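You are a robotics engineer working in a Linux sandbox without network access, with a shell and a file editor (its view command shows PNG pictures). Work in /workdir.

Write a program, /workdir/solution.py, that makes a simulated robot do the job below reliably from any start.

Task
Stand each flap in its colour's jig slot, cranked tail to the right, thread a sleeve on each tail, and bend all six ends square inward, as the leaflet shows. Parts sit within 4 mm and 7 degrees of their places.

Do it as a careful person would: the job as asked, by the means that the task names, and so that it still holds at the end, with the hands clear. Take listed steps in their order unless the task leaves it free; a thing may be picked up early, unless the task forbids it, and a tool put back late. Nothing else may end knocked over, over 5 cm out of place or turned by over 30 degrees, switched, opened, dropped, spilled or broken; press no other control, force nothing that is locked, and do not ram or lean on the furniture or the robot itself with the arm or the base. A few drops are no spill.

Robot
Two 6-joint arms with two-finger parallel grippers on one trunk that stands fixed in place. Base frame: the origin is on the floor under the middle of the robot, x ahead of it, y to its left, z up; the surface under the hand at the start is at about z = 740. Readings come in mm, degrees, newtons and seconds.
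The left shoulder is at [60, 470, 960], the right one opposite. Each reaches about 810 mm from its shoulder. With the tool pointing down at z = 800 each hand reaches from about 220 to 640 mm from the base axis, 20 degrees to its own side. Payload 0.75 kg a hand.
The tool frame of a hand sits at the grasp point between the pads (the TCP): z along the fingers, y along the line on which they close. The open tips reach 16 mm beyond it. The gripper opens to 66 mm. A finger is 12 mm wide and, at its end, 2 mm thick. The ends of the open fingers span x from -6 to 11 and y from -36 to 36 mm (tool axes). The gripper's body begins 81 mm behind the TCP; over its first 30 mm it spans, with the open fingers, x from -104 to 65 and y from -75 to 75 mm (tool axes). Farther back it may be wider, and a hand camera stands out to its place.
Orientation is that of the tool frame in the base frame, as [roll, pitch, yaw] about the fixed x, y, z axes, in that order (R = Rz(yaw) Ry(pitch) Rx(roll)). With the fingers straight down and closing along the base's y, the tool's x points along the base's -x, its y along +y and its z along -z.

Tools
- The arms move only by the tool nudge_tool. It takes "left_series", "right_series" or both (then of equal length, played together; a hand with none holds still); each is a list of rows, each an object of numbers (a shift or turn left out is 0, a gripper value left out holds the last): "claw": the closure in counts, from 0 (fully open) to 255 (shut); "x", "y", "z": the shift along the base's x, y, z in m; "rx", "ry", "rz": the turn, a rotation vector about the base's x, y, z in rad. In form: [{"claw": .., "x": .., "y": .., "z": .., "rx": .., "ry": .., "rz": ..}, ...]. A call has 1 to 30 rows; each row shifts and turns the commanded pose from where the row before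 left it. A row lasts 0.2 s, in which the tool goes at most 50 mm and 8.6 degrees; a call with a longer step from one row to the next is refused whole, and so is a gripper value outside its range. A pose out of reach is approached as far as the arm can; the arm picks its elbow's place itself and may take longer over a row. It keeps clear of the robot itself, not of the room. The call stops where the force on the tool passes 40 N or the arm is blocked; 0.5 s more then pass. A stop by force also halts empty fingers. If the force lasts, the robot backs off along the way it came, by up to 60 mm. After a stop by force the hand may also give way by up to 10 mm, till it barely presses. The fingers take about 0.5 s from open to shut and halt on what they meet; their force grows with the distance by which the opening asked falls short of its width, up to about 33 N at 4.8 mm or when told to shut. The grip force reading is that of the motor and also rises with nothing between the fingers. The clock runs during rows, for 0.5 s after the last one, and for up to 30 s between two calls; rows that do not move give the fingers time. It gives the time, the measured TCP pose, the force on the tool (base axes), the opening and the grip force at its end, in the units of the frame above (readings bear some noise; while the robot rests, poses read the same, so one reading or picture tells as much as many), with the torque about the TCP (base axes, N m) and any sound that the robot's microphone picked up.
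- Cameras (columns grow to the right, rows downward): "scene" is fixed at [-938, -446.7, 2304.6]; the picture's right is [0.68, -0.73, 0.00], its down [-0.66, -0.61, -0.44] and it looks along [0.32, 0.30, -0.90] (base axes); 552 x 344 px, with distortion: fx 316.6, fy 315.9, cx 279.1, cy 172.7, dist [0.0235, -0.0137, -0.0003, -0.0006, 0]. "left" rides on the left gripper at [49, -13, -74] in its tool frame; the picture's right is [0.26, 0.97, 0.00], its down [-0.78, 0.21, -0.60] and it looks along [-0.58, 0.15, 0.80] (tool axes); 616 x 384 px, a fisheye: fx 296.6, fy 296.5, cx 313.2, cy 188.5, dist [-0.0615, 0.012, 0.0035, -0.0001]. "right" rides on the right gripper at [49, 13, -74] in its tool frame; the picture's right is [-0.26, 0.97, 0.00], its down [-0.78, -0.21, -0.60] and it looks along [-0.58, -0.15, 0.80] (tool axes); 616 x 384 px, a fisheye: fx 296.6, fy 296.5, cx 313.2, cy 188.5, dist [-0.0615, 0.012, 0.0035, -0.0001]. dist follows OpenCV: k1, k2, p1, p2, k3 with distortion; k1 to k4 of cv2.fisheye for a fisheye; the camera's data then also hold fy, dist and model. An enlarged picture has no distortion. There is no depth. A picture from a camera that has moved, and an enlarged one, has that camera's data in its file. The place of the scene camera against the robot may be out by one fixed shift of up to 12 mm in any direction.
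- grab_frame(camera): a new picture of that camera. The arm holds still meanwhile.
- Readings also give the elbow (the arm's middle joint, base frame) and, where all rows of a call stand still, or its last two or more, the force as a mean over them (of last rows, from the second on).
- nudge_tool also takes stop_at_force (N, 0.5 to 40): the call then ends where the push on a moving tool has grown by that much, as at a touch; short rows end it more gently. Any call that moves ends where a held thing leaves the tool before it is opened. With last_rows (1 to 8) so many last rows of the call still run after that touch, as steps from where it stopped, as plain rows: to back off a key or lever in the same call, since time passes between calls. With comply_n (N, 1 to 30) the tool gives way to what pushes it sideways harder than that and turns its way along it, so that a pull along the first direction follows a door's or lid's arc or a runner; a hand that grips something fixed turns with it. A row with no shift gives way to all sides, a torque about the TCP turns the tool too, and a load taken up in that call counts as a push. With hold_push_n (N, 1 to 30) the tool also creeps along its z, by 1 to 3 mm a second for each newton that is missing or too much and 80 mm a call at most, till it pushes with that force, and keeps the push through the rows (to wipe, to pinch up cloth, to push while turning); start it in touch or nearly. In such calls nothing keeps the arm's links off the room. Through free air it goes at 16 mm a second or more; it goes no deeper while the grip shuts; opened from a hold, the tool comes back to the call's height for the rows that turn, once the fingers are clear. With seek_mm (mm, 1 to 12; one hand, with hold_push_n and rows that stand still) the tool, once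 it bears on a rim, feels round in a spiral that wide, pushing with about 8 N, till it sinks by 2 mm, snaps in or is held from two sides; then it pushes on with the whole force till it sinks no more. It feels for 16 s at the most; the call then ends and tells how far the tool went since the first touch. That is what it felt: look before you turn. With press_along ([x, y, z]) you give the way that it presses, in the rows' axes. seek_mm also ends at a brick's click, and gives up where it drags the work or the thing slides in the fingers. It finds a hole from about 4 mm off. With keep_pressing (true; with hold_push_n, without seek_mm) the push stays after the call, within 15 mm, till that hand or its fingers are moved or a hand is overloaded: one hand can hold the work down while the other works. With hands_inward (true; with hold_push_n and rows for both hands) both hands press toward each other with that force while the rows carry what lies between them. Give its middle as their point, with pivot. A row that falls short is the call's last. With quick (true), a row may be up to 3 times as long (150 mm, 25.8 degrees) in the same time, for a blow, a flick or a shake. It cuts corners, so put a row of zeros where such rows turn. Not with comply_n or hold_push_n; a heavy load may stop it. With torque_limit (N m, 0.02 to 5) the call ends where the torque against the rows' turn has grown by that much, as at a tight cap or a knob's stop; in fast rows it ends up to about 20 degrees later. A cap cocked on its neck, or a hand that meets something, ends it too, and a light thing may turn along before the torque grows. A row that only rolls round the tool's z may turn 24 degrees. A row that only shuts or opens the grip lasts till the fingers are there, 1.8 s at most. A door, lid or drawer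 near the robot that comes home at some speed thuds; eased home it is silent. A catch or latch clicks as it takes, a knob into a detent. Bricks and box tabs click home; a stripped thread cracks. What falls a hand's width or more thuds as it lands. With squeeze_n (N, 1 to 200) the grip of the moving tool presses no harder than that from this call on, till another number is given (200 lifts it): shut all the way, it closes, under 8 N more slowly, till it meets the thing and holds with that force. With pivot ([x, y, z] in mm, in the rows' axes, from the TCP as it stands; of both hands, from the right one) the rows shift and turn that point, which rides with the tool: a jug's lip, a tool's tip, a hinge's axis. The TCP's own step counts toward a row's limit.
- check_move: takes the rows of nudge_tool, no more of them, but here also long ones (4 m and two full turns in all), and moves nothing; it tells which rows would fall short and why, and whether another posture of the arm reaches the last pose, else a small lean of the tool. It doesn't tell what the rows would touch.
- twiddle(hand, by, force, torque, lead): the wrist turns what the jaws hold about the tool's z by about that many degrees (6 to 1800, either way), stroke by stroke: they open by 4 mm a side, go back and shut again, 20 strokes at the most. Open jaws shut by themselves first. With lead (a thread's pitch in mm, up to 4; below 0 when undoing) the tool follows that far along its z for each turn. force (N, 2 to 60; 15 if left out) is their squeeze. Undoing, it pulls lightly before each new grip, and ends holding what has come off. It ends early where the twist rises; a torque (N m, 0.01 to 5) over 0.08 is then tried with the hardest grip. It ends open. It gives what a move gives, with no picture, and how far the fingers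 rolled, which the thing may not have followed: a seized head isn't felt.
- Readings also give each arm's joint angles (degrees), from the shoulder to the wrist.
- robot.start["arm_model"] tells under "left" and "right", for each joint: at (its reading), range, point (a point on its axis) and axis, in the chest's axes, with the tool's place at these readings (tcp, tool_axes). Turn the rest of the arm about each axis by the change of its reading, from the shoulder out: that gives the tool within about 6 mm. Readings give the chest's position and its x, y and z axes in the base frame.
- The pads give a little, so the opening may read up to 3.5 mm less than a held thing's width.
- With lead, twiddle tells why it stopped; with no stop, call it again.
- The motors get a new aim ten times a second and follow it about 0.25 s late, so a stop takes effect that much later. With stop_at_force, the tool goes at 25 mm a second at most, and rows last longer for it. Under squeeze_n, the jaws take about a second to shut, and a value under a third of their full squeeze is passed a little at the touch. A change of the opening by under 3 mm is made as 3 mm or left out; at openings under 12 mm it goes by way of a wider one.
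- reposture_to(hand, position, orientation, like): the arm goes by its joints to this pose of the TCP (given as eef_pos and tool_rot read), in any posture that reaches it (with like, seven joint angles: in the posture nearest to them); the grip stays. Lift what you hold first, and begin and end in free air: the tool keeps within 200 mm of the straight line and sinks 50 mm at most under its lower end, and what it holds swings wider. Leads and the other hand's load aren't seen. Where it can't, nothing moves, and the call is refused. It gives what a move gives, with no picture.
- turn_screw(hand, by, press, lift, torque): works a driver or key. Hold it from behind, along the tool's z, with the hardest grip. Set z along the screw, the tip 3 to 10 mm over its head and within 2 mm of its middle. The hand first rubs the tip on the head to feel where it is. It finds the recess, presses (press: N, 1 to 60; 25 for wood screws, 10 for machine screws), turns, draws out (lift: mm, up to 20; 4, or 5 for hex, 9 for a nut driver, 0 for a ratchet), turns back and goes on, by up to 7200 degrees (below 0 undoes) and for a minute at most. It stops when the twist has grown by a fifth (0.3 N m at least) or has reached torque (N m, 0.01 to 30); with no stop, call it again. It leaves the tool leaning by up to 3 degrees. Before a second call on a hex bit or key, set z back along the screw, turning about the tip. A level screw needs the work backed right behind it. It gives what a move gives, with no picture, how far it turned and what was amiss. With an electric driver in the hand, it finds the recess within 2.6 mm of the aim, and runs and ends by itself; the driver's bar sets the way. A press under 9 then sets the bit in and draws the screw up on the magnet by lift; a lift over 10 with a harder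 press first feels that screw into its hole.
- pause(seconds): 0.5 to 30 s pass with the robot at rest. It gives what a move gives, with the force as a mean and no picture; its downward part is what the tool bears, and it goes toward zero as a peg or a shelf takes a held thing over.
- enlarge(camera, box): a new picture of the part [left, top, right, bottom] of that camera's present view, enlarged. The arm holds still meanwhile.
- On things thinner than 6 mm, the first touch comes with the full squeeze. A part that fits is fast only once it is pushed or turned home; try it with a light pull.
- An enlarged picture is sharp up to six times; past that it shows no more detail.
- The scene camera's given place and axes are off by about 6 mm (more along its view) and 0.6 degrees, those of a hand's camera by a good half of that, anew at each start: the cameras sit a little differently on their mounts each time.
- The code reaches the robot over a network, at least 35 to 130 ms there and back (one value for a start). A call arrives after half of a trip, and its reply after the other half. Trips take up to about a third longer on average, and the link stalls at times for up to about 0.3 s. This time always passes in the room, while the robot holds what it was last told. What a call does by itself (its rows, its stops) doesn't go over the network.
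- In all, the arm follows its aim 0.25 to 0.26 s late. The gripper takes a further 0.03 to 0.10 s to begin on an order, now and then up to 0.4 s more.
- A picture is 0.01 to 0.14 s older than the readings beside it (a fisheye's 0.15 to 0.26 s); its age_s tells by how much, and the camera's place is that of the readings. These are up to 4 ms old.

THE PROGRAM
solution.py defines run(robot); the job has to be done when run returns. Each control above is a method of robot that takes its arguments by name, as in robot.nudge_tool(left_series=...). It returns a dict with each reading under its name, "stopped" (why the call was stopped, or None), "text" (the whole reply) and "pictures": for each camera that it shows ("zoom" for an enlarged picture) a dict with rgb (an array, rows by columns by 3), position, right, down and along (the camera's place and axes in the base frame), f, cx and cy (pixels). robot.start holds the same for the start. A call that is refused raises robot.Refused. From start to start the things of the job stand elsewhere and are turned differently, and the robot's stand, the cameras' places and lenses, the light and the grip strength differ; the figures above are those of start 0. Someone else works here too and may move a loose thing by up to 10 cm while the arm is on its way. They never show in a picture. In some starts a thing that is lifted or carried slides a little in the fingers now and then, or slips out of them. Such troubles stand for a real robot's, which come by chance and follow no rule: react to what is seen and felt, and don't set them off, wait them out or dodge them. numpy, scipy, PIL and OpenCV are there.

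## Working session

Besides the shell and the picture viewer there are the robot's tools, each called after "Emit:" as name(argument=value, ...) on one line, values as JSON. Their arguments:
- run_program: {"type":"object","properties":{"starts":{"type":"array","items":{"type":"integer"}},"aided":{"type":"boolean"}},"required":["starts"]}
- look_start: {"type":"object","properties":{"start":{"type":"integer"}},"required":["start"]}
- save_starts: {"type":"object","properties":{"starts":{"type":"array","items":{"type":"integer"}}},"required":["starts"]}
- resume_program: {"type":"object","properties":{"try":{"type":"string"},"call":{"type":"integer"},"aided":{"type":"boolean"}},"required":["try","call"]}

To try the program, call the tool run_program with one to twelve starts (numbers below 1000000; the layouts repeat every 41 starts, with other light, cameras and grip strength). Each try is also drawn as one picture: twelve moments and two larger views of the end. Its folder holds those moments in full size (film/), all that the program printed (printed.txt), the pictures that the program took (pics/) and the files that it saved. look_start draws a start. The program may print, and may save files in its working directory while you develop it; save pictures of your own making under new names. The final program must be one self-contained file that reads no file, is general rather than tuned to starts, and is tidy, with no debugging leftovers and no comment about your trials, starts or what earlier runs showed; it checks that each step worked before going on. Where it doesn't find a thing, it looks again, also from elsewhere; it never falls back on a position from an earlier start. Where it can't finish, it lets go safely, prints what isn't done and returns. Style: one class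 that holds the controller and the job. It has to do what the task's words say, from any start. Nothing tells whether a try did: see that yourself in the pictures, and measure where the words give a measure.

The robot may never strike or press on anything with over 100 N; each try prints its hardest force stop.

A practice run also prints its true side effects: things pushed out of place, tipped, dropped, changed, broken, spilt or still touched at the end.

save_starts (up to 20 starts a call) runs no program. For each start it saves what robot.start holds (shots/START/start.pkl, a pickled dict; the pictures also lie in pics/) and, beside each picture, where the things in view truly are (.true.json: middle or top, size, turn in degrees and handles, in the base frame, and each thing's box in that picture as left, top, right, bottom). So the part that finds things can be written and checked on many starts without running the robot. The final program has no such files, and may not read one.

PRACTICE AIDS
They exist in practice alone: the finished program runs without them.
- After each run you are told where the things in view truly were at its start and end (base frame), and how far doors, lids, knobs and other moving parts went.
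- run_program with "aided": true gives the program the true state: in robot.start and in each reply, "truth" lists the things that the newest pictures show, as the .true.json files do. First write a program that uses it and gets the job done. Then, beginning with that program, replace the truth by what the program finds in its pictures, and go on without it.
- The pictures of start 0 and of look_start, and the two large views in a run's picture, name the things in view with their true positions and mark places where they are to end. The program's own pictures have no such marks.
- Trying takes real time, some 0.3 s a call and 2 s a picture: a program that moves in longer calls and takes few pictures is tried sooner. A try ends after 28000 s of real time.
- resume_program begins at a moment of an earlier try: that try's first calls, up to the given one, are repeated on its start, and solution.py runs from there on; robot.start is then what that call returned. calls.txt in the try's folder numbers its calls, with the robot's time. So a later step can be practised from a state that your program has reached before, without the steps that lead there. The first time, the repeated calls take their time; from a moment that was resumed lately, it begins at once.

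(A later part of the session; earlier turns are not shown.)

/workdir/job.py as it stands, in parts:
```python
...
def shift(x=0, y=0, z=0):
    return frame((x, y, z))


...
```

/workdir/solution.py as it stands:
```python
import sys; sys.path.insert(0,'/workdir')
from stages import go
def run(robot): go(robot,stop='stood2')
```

```bash
cd /workdir && sed -n 860,1300p job.py
```

```text
            if found:
                return colour(found.pic, carry(flap.pose, line((-35, 0, 76.5), (35, 0, 76.5), step=1)[:, :3]))
        raise Trouble('a flap is not to be seen in its rack')

    def prepare(self):
        """Calibrate the cameras and the arms, and give each flap the slot of its colour."""
        for arm in (self.left, self.right):
            self.park(arm)
            self.calibrate_mount(arm)
        self.find_jig()
        self.tour(self.right, [((0, 100, 10), 35, 30, 380), ((0, 0, 10), 85, 35, 380), ((0, -130, 10), 40, 15, 320),
                               ((0, -200, 0), -20, 15, 340)])
        labels = self.label_colours()
        self.park(self.right)
        self.tour(self.left, [((-20, 230, 0), -40, 30, 430), ((-10, 130, 10), -80, 35, 450), ((-30, 300, 0), -55, 25, 380),
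                              ((-30, 300, 0), -10, 25, 380), ((-30, 325, 50), -30, 35, 330)])
        meshes = np.array([self.flap_colour(flap) for flap in self.flaps])
        unlike = norm((labels - labels.mean(0))[:, None] - (meshes - meshes.mean(0)), axis=-1) ** 2
        self.flaps = [self.flaps[i] for i in linear_sum_assignment(unlike)[1]]
        for flap, slot in zip(self.flaps, SLOTS):
            flap.slot = slot

    # ------------------------------------------------------------ standing the flaps in their slots

    def pick_flap(self, flap):
        """Take a flap out of its rack with the left hand."""
        arm, middle, flap.pose = self.left, (0, 0, 70), flap.rack
        self.grip(arm, 66)
        self.travel(arm, self.viewpoint(arm, carry(flap.pose, middle), -30, 35, 300))
        self.orient(arm, carry(flap.pose, middle), 130)
        found = self.see_flap(arm, flap, middle, 90, IN_RACK, guesses=swung((0, 0, 10), 5, 25))
        need(found, 'a flap is not to be seen in its rack')
        self.grip(arm, 34)
        self.move(arm, upright(flap.pose) @ LEFT_GRIP @ shift(z=-80))
        self.orient(arm, flap.pose[:3, 3], 150)
        need(self.see_flap(arm, flap, middle, 120, found.cov + 2 * DRIFT), 'a flap is not where it was')
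        self.settle(arm, upright(flap.pose) @ LEFT_GRIP, 15)
        need(self.grip(arm, 0) > 0.25, 'the left fingers missed a flap')
        arm.held = pinched(inv(self.hand(arm)) @ flap.pose)
        self.move(arm, shift(z=45) @ self.hand(arm), pace=12)

    def hand_over(self, flap):
        """Pass a flap from the left hand to the right one."""
        left, arm, middle = self.left, self.right, (0, 0, 75)
        self.move(left, shift(-95, 0, max(OVERHEAD + 20 - self.hand(left)[2, 3], 0)) @ self.hand(left), self.from_base(HANDOVER) @ LEFT_GRIP)
        flap.pose = self.hand(left) @ left.held
        self.grip(arm, 66)
        self.travel(arm, self.viewpoint(arm, carry(flap.pose, middle), 55, 50, 250))
        found = self.see_flap(arm, flap, middle, 115, about(LEFT_GRIP[:3, 3], spread([4] * 3, 2 * DEG, 4 * DEG, 2 * DEG)),
                              guesses=swung(LEFT_GRIP[:3, 3], 8, 64))
        need(found, 'the flap in the left hand is not to be seen')
        left.held = pinched(inv(self.hand(left)) @ flap.pose)
        tail_up = np.clip(np.arcsin(flap.pose[2, 0]) / DEG, 0, 13)
        grip = RIGHT_GRIP @ turn('y', -tail_up)
        self.grip(arm, 40)
        self.move(arm, flap.pose @ grip @ shift(z=-70))
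        found = self.see_flap(arm, flap, middle, 170, found.cov + 4 * DRIFT)
        need(found, 'the flap in the left hand is not to be seen')
        self.settle(arm, flap.pose @ grip, 15)
        self.see_flap(arm, flap, (30, 0, 50), 190, found.cov + 2 * DRIFT)
        need(self.grip(arm, 0) > 0.25, 'the right fingers missed a flap')
        arm.held = pinched(inv(self.hand(arm)) @ flap.pose)
        self.grip(left, 40)
        self.move(left, self.hand(left) @ shift(z=-70), self.from_base(PARKED['left']))

    def face_slot(self, slot):
        """Bring the left camera to where it sees the face of a flap in or over a slot."""
        arm, point = self.left, carry(slot, (0, 0, 90))
        self.grip(arm, 66)
        self.travel(arm, *[self.viewpoint(arm, point, heading, 50, distance)
                           for heading, distance in ((-45, 320), (-50, 380), (-55, 440), (-60, 500), (-63, 560), (-66, 620))])
        need(self.orient(arm, carry(slot, (0, 0, 10)), self.span(arm, point, 140)), 'the left camera does not see the jig')

    def watch_held_flap(self, flap):
        """Find with the left camera how a flap sits in the right fingers, whose own camera sees it edge on.

        Give the height of its foot over the bottom of its slot.
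        """
        arm, point = self.right, carry(inv(self.right.held), (0, 0, 0))
        need(self.holds(arm), 'a flap slipped out of the right fingers')
        flap.pose = self.hand(arm) @ arm.held
        cov = about(point, spread(4, 0.7, 4, 0.7 * DEG, 4 * DEG, 0.7 * DEG))
        need(self.see_flap(self.left, flap, (0, 0, 75), self.span(self.left, flap.pose[:3, 3], 100), cov, guesses=swung(point, 8, 64)),
             'the flap in the right hand is not to be seen')
        slid = unscrew(inv(arm.held) @ inv(self.hand(arm)) @ flap.pose) * (1, 0, 1, 0, 1, 0)
        arm.held = arm.held @ screw(slid)
        return flap.pose[2, 3] - flap.slot[2, 3]

    def see_held_flap(self, flap, doubt):
        """Find the jig and the plane of the flap in the right hand afresh."""
        arm = self.right
        flap.pose = self.hand(arm) @ arm.held
        self.orient(arm, carry(flap.slot, (0, 0, SLOT_DEPTH)), 130)
        flap.pose = self.hand(arm) @ arm.held
        cov = about(RIGHT_GRIP[:3, 3], spread(0.2, 0.6 * doubt, 0.2, doubt * DEG, 0.2 * DEG, doubt * DEG))
        if self.see_flap(arm, flap, (20, 0, 25), 130, cov):
            arm.held = inv(self.hand(arm)) @ flap.pose

    def insert_flap(self, flap):
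        """Lower the flap in the right hand into its slot, and let go once it is seen to be down.

        The mesh has a square corner under the leg, so that goes in first, well clear of the slot's end.
        """
        arm, slot = self.right, flap.slot
        if self.hand(arm)[2, 3] > OVERHEAD:
            self.move(arm, shift(-70, 0, 170) @ slot @ inv(arm.held))
        self.move(arm, shift(z=65) @ slot @ TIPPED @ inv(arm.held))
        self.orient(arm, carry(slot, (0, 0, SLOT_DEPTH)), 130)
        self.face_slot(slot)
        self.watch_held_flap(flap)
        self.see_held_flap(flap, 1)
        for _ in range(6):
            self.move(arm, shift(z=SLOT_DEPTH + 9) @ slot @ TIPPED @ inv(arm.held), pace=10)
            self.see_held_flap(flap, 0.3)
            foot, mouth = arm.held[:3, 3], carry(slot, TIPPED[:3, 3] + (0, 0, SLOT_DEPTH - 0.5))
            self.take_aim(arm, foot, mouth, 0.7)
            self.dip(arm, foot, mouth[2] - 8)
            self.see_held_flap(flap, 0.3)
            if self.watch_held_flap(flap) < SLOT_DEPTH - 4:
                self.move(arm, shift(z=16) @ slot @ TIPPED @ inv(arm.held), slot @ shift(0.5) @ inv(arm.held), pace=8)
                self.watch_held_flap(flap)
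                if self.seated(flap, 5, 3):
                    break
        else:
            raise Trouble('a flap does not go into its slot')
        self.grip(arm, 30)
        self.move(arm, self.hand(arm) @ shift(z=-70))

    def regrip_flap(self, flap):
        """Take a flap that stands askew in its slot with the right hand again."""
        arm, grip = self.right, upright(flap.pose) @ RIGHT_GRIP
        self.grip(arm, 30)
        self.travel(arm, grip @ shift(z=-70))
        self.orient(arm, carry(flap.slot, (0, 0, SLOT_DEPTH)), 130)
        self.settle(arm, grip, 15)
        need(self.grip(arm, 0) > 0.25, 'the right fingers missed a flap')
        arm.held = pinched(inv(self.hand(arm)) @ flap.pose)
        self.move(arm, shift(z=45) @ self.hand(arm), pace=12)

    def inspect_flap(self, flap):
        """Look at a flap in its slot with the left camera."""
        flap.pose = self.seat(flap)
        need(self.see_flap(self.left, flap, (0, 0, 85), self.span(self.left, flap.pose[:3, 3], 90), IN_SLOT, 2, swung((0, 0, 20), 5, 30)),
             'a flap is not in its slot')

    @staticmethod
    def seated(flap, distance=2.7, degrees=1.7):
        """Whether a flap is down in its slot and level, whichever way it leans in the slot's play."""
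        error = unscrew(inv(flap.slot) @ upright(flap.pose))
        return norm(error[:3]) < distance and abs(error[4]) < degrees * DEG

    @staticmethod
    def seat(flap):
        """The pose of a flap that is down in its slot and level, leaning as it does now."""
        error = unscrew(inv(flap.slot @ shift(z=10)) @ flap.pose @ shift(z=10))
        play = np.array([1, 0, 0, 3 * DEG, 0, 0])
        return flap.slot @ shift(z=10) @ screw(np.clip(error, -play, play)) @ shift(z=-10)

    def stand_flap(self, flap):
        if not self.holds(self.right):
            if norm(flap.pose[:3, 3] - flap.slot[:3, 3]) < 25:
                self.regrip_flap(flap)
            else:
                if not self.holds(self.left):
                    self.pick_flap(flap)
                self.hand_over(flap)
        self.insert_flap(flap)
        self.inspect_flap(flap)
        need(self.seated(flap), 'a flap does not sit in its slot')

    # ------------------------------------------------------------ threading the sleeves

    def find_sleeve(self):
        """The pose of the free sleeve nearest to the jig."""
        arm = self.right
        self.grip(arm, 66)
        self.travel(arm, self.viewpoint(arm, STRIP, self.outward(arm, STRIP) + 30, 15, 290))
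        self.orient(arm, STRIP, 150)
        pic, grid = self.picture_of(arm, STRIP, 100), np.arange(-110, 110.0)
        poses = likely_poses(pic, pic.camera, lambda pose: sleeve_outline(carry(inv(pose), pic.camera[:3, 3]))[::2],
                             [frame(STRIP) @ shift(z=SLEEVE_HALF)], grid, grid, 1, 6)
        fits = [fit_sleeve(pic, pose, spread(1, 1, 2, [0.3 * DEG] * 3)) for pose in poses]
        found = [found.pose for found in fits if found.share > 0.47 and found.count > 80]
        need(found, 'no sleeve is to be seen')
        return max(found, key=lambda pose: pose[1, 3])

    def pick_sleeve(self):
        """Take a sleeve with the right hand."""
        arm, sleeve = self.right, self.find_sleeve()
        grip = pointing((0, 0, 3.5), self.outward(arm, sleeve[:3, 3]) + 70, 30) @ shift(0.5, 0, 4)
        self.grip(arm, 30)
        for back, doubt in ((110, 4), (30, 1.5)):
            self.move(arm, frame(sleeve[:3, 3]) @ grip @ shift(z=-back))
            self.orient(arm, sleeve[:3, 3], 140)
            sleeve = self.see_sleeve(arm, frame(sleeve[:3, 3]), spread([doubt] * 3, [0.3 * DEG] * 3), 45)
            need(sleeve is not None, 'a sleeve is not where it was')
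        self.settle(arm, frame(sleeve[:3, 3]) @ grip, 10)
        held = inv(self.hand(arm)) @ frame(sleeve[:3, 3])
        need(6 < self.grip(arm, 0) < 10, 'the fingers missed a sleeve')
        arm.held = shift(y=-held[1, 3]) @ held
        self.move(arm, shift(z=40) @ self.hand(arm))

    def see_held_sleeve(self):
        """Find how the sleeve sits in the fingers, in which it may have turned."""
        arm = self.right
        need(self.holds(arm), 'a sleeve slipped out of the fingers')
        across = block_diag(arm.held[:3, :3], arm.held[:3, :3])
        cov = across.T @ spread(1.5, 0.5, 1.5, 2.5 * DEG, 4 * DEG, 1.5 * DEG) @ across
        pic, fits = self.picture_of(arm, carry(self.hand(arm), arm.held[:3, 3]), 36), []
        pic.free[4:-4, 4:-4] = 1
        for angle in (0, -12, 12, -24, 24, -36, 36):
            fits.append(fit_sleeve(pic, self.hand(arm) @ frame(arm.held[:3, 3]) @ turn('y', angle) @ frame(R=arm.held[:3, :3]), cov))
            if fits[-1].share > 0.6:
                break
        need(best_of(fits).good, 'the sleeve in the hand is not to be seen')
        arm.held = inv(self.hand(arm)) @ best_of(fits).pose

    def over_tail(self, flap, height, side):
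        """The hand's pose at which its sleeve is in line with a flap's tail, with its foot at a height over the tip."""
        line_up = flap.pose @ end_pose(TAIL, flap.bends[TAIL]) @ shift(z=END_LENGTH + SLEEVE_HALF + height)
        along = (line_up @ inv(self.right.held))[:3, 2]
        heading = self.outward(self.right, line_up[:3, 3]) + side - np.arctan2(along[1], along[0]) / DEG
        return line_up @ turn('z', heading) @ inv(self.right.held)

    def see_tail(self, flap, half):
        """Find the jig and a flap afresh; give the tip of its tail."""
        self.orient(self.right, carry(flap.slot, (20, 0, SLOT_DEPTH)), 130)
        need(self.see_flap(self.right, flap, (35, 0, 115), half, LEANING, guesses=swung((0, 0, 10), 2, 6)), 'a tail is not to be seen')
        return carry(flap.pose @ end_pose(TAIL, flap.bends[TAIL]), (0, 0, END_LENGTH))

    def has_sleeve(self, flap):
        """Whether a sleeve rests on a flap's crank; it is looked for from several sides."""
        arm, seat = self.right, flap.pose @ SLEEVE_SEAT
        self.grip(arm, 66)
        for side in (0, -25, 25):
            self.travel(arm, self.viewpoint(arm, seat[:3, 3], self.outward(arm, seat[:3, 3]) + side, 35, 185))
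            self.see_tail(flap, 90)
            if self.see_sleeve(arm, flap.pose @ SLEEVE_SEAT, ON_CRANK, 36) is not None:
                return True
        return False

    def choose_side(self, flap):
        """How far off the arm's own plane the hand must come to a tail to leave its joints room."""
        def merit(side):
            path = self.plan(self.right, [self.over_tail(flap, height, side) for height in (25, -40)], 200, WRIST_DOWN)
            return min(15 * DEG, *[self.slack(self.right, q) for q in path[-2:]]) - 0.1 * abs(side) * DEG if path else -np.inf
        return max((0, -15, 15, -30, 30), key=merit)

    def thread_sleeve(self, flap):
        arm, flap.pose = self.right, self.seat(flap)
        if not self.holds(arm):
            if flap.offered and self.has_sleeve(flap):
                return
            self.pick_sleeve()
        self.see_held_sleeve()
        side, flap.offered = self.choose_side(flap), True
        self.travel(arm, self.over_tail(flap, 25, side) @ shift(z=-60))
        self.see_tail(flap, 95)
        self.see_held_sleeve()
        for _ in range(10):
            self.move(arm, self.over_tail(flap, 7, side), pace=15)
            tip = self.see_tail(flap, 80)
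            self.see_held_sleeve()
            foot = carry(arm.held, (0, 0, -SLEEVE_HALF))
            self.take_aim(arm, foot, tip, 0.45)
            self.dip(arm, foot, tip[2] - 7)
            tip = self.see_tail(flap, 80)
            self.see_held_sleeve()
            inside = carry(inv(self.hand(arm) @ arm.held), tip)
            if inside[2] > 3 - SLEEVE_HALF and norm(inside[:2]) < 3:
                break
            self.move(arm, shift(z=tip[2] + 7 - carry(self.hand(arm), foot)[2]) @ self.hand(arm), pace=15)
        else:
            raise Trouble('a sleeve does not go onto its tail')
        self.move(arm, self.over_tail(flap, -40, side), pace=10)
        self.grip(arm, 30)
        self.move(arm, shift(z=30) @ self.hand(arm) @ shift(z=-40))
        self.see_tail(flap, 90)
        need(self.see_sleeve(arm, flap.pose @ SLEEVE_SEAT, ON_CRANK, 36) is not None, 'a sleeve is not on its tail')

    # ------------------------------------------------------------ bending the ends

    def choose_pliers(self, flap, end):
        """The hand's pose on an end, as square to it as leaves the joints room for the whole bend."""
        def merit(pliers):
            q, slack = WRIST_UP, 9 * DEG
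            for bend, back in ((0, STAND_OFF), (0, shift()), (45, shift()), (95, shift()), (90, STAND_OFF)):
                q = self.joints_for(self.right, flap.pose @ end_pose(end, bend * DEG) @ pliers @ back, q)
                if q is None:
                    return -np.inf
                slack = min(slack, self.slack(self.right, q))
            return slack - 0.2 * norm(unscrew(inv(PLIERS[0]) @ pliers)[3:])
        return max(PLIERS, key=merit)

    def is_square(self, flap, end):
        """Look at an end; tell whether it is bent square and the flap is still down in its slot."""
        oriented = flap.bends[end] > 45 * DEG and self.orient(self.right, carry(flap.slot, (0, 0, SLOT_DEPTH)), 150)
        need(self.see_flap(self.right, flap, (0, 0, 115), 150, LEANING + about((0, 0, 120), 9 * DRIFT),
                           np.where(np.arange(2) == end, 4, 1), swung((0, 0, 10), 3, 12)), 'an end is not to be seen')
        flap.askew = oriented and not self.seated(flap)
        return abs(flap.bends[end] - 90 * DEG) < 3 * DEG and not flap.askew

    def pinch_end(self, on_end, pliers):
        """Shut the fingers on an end; give the hand's pose on it as they then hold it."""
        arm = self.right
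        for deeper in (0, -2, 2):
            self.grip(arm, 20)
            self.settle(arm, on_end @ pliers @ shift(z=deeper), 12)
            if self.grip(arm, 0) > 0.25:
                hold = frame(carry(inv(on_end), self.hand(arm)[:3, 3]), pliers[:3, :3])
                return hold @ shift(y=carry(inv(hold), pliers[:3, 3])[1])
        raise Trouble('the fingers missed an end')

    def bend_end(self, flap, end):
        """Turn an end about its bending point, a little too far for its spring, until it is seen to be square."""
        arm, pliers = self.right, self.choose_pliers(flap, end)
        if self.joints(arm)[4] > 0:
            self.flip_wrist(arm, SLOTS[1] @ pointing((-40, -65, 265), 90, 90), WRIST_UP)
        self.grip(arm, 50)
        self.travel(arm, flap.pose @ end_pose(end, 0) @ pliers @ STAND_OFF)
        for _ in range(6):
            self.move(arm, flap.pose @ end_pose(end, flap.bends[end]) @ pliers @ STAND_OFF)
            if self.is_square(flap, end):
                return
            start = flap.bends[end]
            finish = 90 * DEG + np.clip(90 * DEG - start, -OVERBEND[end], OVERBEND[end])
            hold = self.pinch_end(flap.pose @ end_pose(end, start), pliers)
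            drop = unscrew(inv(flap.pose) @ shift(z=-1.5) @ (self.seat(flap) if flap.askew else flap.pose))
            parts = np.linspace(0, 1, int(abs(finish - start) / (5 * DEG)) + 3)[1:]
            self.move(arm, *[flap.pose @ screw(t * drop) @ end_pose(end, start + t * (finish - start)) @ hold for t in parts])
            flap.pose, flap.bends[end] = self.seat(flap), 90 * DEG
            self.grip(arm, 12)
            self.move(arm, self.hand(arm) @ shift(z=-25), pace=12)
            self.grip(arm, 50)
        raise Trouble('an end does not come square')

    # ------------------------------------------------------------ the job

    def withdraw(self, arm):
        """Take a hand out of the work: straight up with what it holds, else backward with open fingers."""
        if self.hand(arm)[2, 3] > OVERHEAD + 60:
            return
        stopped = arm.command is None
        if stopped:
            arm.command = self.joints(arm) - SAG * self.loads(arm, self.joints(arm))
        if self.holds(arm):
            self.move(arm, shift(z=60) @ self.hand(arm), pace=15)
        else:
            self.grip(arm, max(self.width(arm), 20))
            self.move(arm, self.hand(arm) @ shift(z=-45), pace=15)
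        if stopped:
            arm.command = None

    def attempt(self, step, *arguments):
        """Do a step; after trouble, get the hands out of the way and take it up again."""
        for tries_left in reversed(range(5)):
            try:
                return step(*arguments)
            except Trouble:
                for arm in (self.right, self.left):
                    with suppress(Trouble):
                        self.withdraw(arm)
                if not tries_left:
                    raise

    def let_go(self, arm):
        """Set down what a hand holds on the free part of the board, and take the hand away."""
        if self.holds(arm):
            place = np.array([-110, 200 if arm is self.left else -60, SLEEVE_HALF - 12])
            self.travel(arm, frame(place - carry(self.hand(arm), arm.held[:3, 3])) @ self.hand(arm))
            self.grip(arm, 30)
        self.park(arm)

    def steps(self):
        """What there is to do, in order: words for it, a method and its arguments."""
        flaps = list(zip(('left', 'middle', 'right'), self.flaps))
        return ([(f'stand the {name} flap', self.stand_flap, flap) for name, flap in flaps]
                + [('take the left hand away', self.park, self.left)]
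                + [(f'thread a sleeve on the {name} flap', self.thread_sleeve, flap) for name, flap in flaps]
                + [(f'bend the tail of the {name} flap', self.bend_end, flap, TAIL) for name, flap in flaps]
                + [(f'bend the leg of the {name} flap', self.bend_end, flap, LEG) for name, flap in flaps]
                + [(f'check the {name} flap', self.bend_end, flap, TAIL) for name, flap in reversed(flaps)]
                + [('take the right hand away', self.park, self.right)])

    def run(self):
        done = 0
        try:
            self.attempt(self.prepare)
            for _, step, *arguments in self.steps():
                self.attempt(step, *arguments)
                done += 1
            print('All three flaps are stood, sleeved and bent.')
        except Trouble as trouble:
            for arm in (self.left, self.right):
                with suppress(Trouble):
                    self.let_go(arm)
            print(f'Stopped because {trouble}. Not done: ' + '; '.join(words for words, *_ in self.steps()[done:]) + '.')


def run(robot):
    FlapJob(robot).run()
```

```bash
cd /workdir && cp job.py old/job_e.py && python - <<'E'
s=open('job.py').read()
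assert s.count("slot @ shift(0.5) @ inv(arm.held)")==1
s=s.replace("slot @ shift(0.5) @ inv(arm.held)","slot @ inv(arm.held)")
open('job.py','w').write(s)
E
cp solution.py stub.py; cp job.py solution.py; cat stages.py; cat dev.py; ls runs | tail -12
```

```text
from dev import *
NAMES=['stood0','stood1','stood2','parked','sleeved0','sleeved1','sleeved2']+[f'bent{e}{i}' for e in(0,1,2) for i in range(3)]+['end']
def go(robot,cp=None,stop=None,cls=Dev):
    j=cls(robot) if cp is None else cls.load(robot,glob.glob(f'/workdir/runs/{cp[0]}*/cp_{cp[1]}.pkl')[0])
    n='prep'
    try:
        if cp is None: j.attempt(j.prepare); j.save('prep')
        for n,(_,f,*a) in list(zip(NAMES,j.steps()))[NAMES.index(cp[1])+1 if cp and cp[1]!='prep' else 0:]:
            j.attempt(f,*a); log('STATE',*[f'{pose6(inv(f.slot)@f.pose).round(1)} {(f.bends/DEG).round(1)}' for f in j.flaps]); j.save(n)
            if n==stop: break
    except Exception as e:
        log(traceback.format_exc()); print('FAILED',n,e)
        for arm in (j.left,j.right):
            with suppress(Trouble): j.let_go(arm)
    j.report()
import sys,os,pickle,time,traceback,glob
sys.path.insert(0,'/workdir')
import job
from job import *
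np.set_printoptions(precision=2,suppress=True,linewidth=200)
def overlay(pic,O,txt=''):
    im=np.ascontiguousarray(pic.rgb[:,:,::-1]).copy()
    im[pic.free<.5]=im[pic.free<.5]//2+np.array([50,0,0],np.uint8)
    if len(O):
      uv,n,h=drawn(pic,O)
      for s in(-1,1):
        for u,v in np.rint(uv+s*h[:,None]*n).astype(int):
            if 0<=u<im.shape[1]-1 and 0<=v<im.shape[0]-1: im[v:v+2,u:u+2]=(0,0,255)
    im=im[::-1,::-1].copy(); cv2.putText(im,txt,(4,18),0,.6,(0,255,255),2)
    return im
LOG=None
def log(*a):
    global LOG
    if LOG is None: LOG=open('log.txt','w')
    print(*a,file=LOG,flush=True)
_fit=job.fit
def fit(pic,model,cov,*a,**k):
    t=time.time(); r=_fit(pic,model,cov,*a,**k)
    who,who2=[f.name for f in traceback.extract_stack()[::-1][1:] if f.name not in('fitted','fit_flap','<listcomp>')][:2]
    sc=np.where(np.diag(cov)<.2**2,1/DEG,1); sc[:3]=1
    log(f'  fit p{pic.n} {who}<{who2} share {r.share:.2f} n {r.count} chi {r.x@inv(cov)@r.x:.0f} x',r.x*sc,'sd',np.sqrt(np.diag(r.cov))*sc,f'{time.time()-t:.1f}s')
    pic.k=getattr(pic,'k',-1)+1
    os.makedirs('o',exist_ok=True); cv2.imwrite(f'o/{pic.n:03d}_{pic.k}.jpg',overlay(pic,r.outline,f'{pic.n} {who2} {r.share:.2f}'),[1,88])
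    return r
job.fit=fit
_ff=job.fit_flap
def fit_flap(pic,flap,*a):
    r=_ff(pic,flap,*a)
    log(f'  FLAP p{pic.n}',traceback.extract_stack()[-3].name,None if r is None else f'share {r.share:.2f} merit {r.merit-1:.2f} n {r.count} moved {pose6(inv(flap.pose)@r.pose).round(1)} bends {(r.bends/DEG).round(1)}')
    return r
job.fit_flap=fit_flap
def pose6(T): return np.r_[T[:3,3],Rotation.from_matrix(T[:3,:3]).as_euler('xyz',degrees=True)]
class Dev(FlapJob):
    calls=0; npic=0
    def call(s,tool,**a):
        r=super().call(tool,**a); s.calls+=1
        if r.get('stopped'): log('STOPPED',s.calls,r['text'][:600])
        return r
    def picture(s,arm,ray,half):
        p=super().picture(arm,ray,half); p.n=s.npic; s.npic+=1
        os.makedirs('p',exist_ok=True)
        pickle.dump(dict(rgb=p.rgb,f=p.f,centre=p.centre,free=p.free.astype(bool),hand=s.hand(arm),mount=arm.mount,arm=arm.name,q=s.joints(arm),width=s.width(arm),flaps=[(f.pose,f.bends.copy()) for f in s.flaps],call=s.calls),open(f'p/{p.n:03d}.pkl','wb'))
        return p
    def landed(s,arm,q,way):
        now=s.joints(arm); e=s.hand(arm,now)[:3,3]-s.hand(arm,q)[:3,3]
        log(f'move c{s.calls} t{s.reading["t"]:.0f}',arm.name,next(f.name for f in traceback.extract_stack()[::-1] if f.name not in('landed','follow','move','settle','travel')),'at',s.hand(arm)[:3,3].round(1),'err',e.round(1),'q',(now/DEG).round(0),'dq',(now-q)/DEG,'F',s.reading[arm.name+'_wrist_force'],'w',s.width(arm))
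        with open('moves.pkl','ab') as f: pickle.dump((arm.name,q,now,way,s.loads(arm,q),arm.bias.copy(),SAG,FRICTION+LOAD_FRICTION*np.abs(s.loads(arm,q))),f)
        super().landed(arm,q,way)
    def grip(s,arm,width):
        w=super().grip(arm,width); log(f'grip c{s.calls}',arm.name,width,'->',w,s.reading[arm.name+'_finger_force'],s.reading[arm.name+'_wrist_force']); return w
    def dip(s,arm,point,height):
        a=carry(s.hand(arm),point); tg=s.target; q=s.swing(arm,point,tg); n=s.joints(arm); n[1]=q[1]; m0=carry(s.hand(arm,n),point)-tg
        super().dip(arm,point,height)
        q=s.swing(arm,point,tg); n=s.joints(arm); n[1]=q[1]; m1=carry(s.hand(arm,n),point)-tg
        log('DIP from',(a-tg).round(2),'aimed',m0.round(2),'after',m1.round(2),'depth',(carry(s.hand(arm),point)-tg)[2].round(2))
    def take_aim(s,arm,point,target,w):
        s.target=target; super().take_aim(arm,point,target,w)
    def withdraw(s,arm):
        if arm is s.right:
            e=sys.exc_info(); m=f'TROUBLE c{s.calls} p{s.npic} '+'>'.join(f.name for f in traceback.extract_tb(e[2])[1:] if f.name!='need')+f': {e[1]}'
            log(m); print(m[:260])
        super().withdraw(arm)
    def watch_held_flap(s,flap):
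        h=s.right.held.copy(); r=super().watch_held_flap(flap)
        log('WATCH',pose6(inv(h)@inv(s.hand(s.right))@flap.pose).round(1),'in slot',pose6(inv(flap.slot)@flap.pose).round(1)); return r
    def report(s):
        log('work',pose6(s.work_frame()))
        for a in(s.left,s.right):
            e=s.state[a.errors].reshape(4,6); log(a.name,'off',e[0]/DEG,'give',e[1]/DEG,'fixed',e[2,:3],e[2,3:]/DEG,'mount',a.mount[:3,3],'bias',a.bias.ravel()/DEG)
    def save(s,tag):
        d={k:v for k,v in s.__dict__.items() if k!='robot'}
        pickle.dump(d,open(f'cp_{tag}.pkl','wb')); log('CHECKPOINT',tag,'call',s.calls)
    @classmethod
    def load(c,robot,f):
        s=c.__new__(c); s.__dict__.update(pickle.load(open(f,'rb'))); s.robot=robot; return s
026_start67
026_start68
026_start69
026_start75
027_start117
027_start57
027_start61
027_start63
027_start66
027_start67
027_start68
027_start75
```

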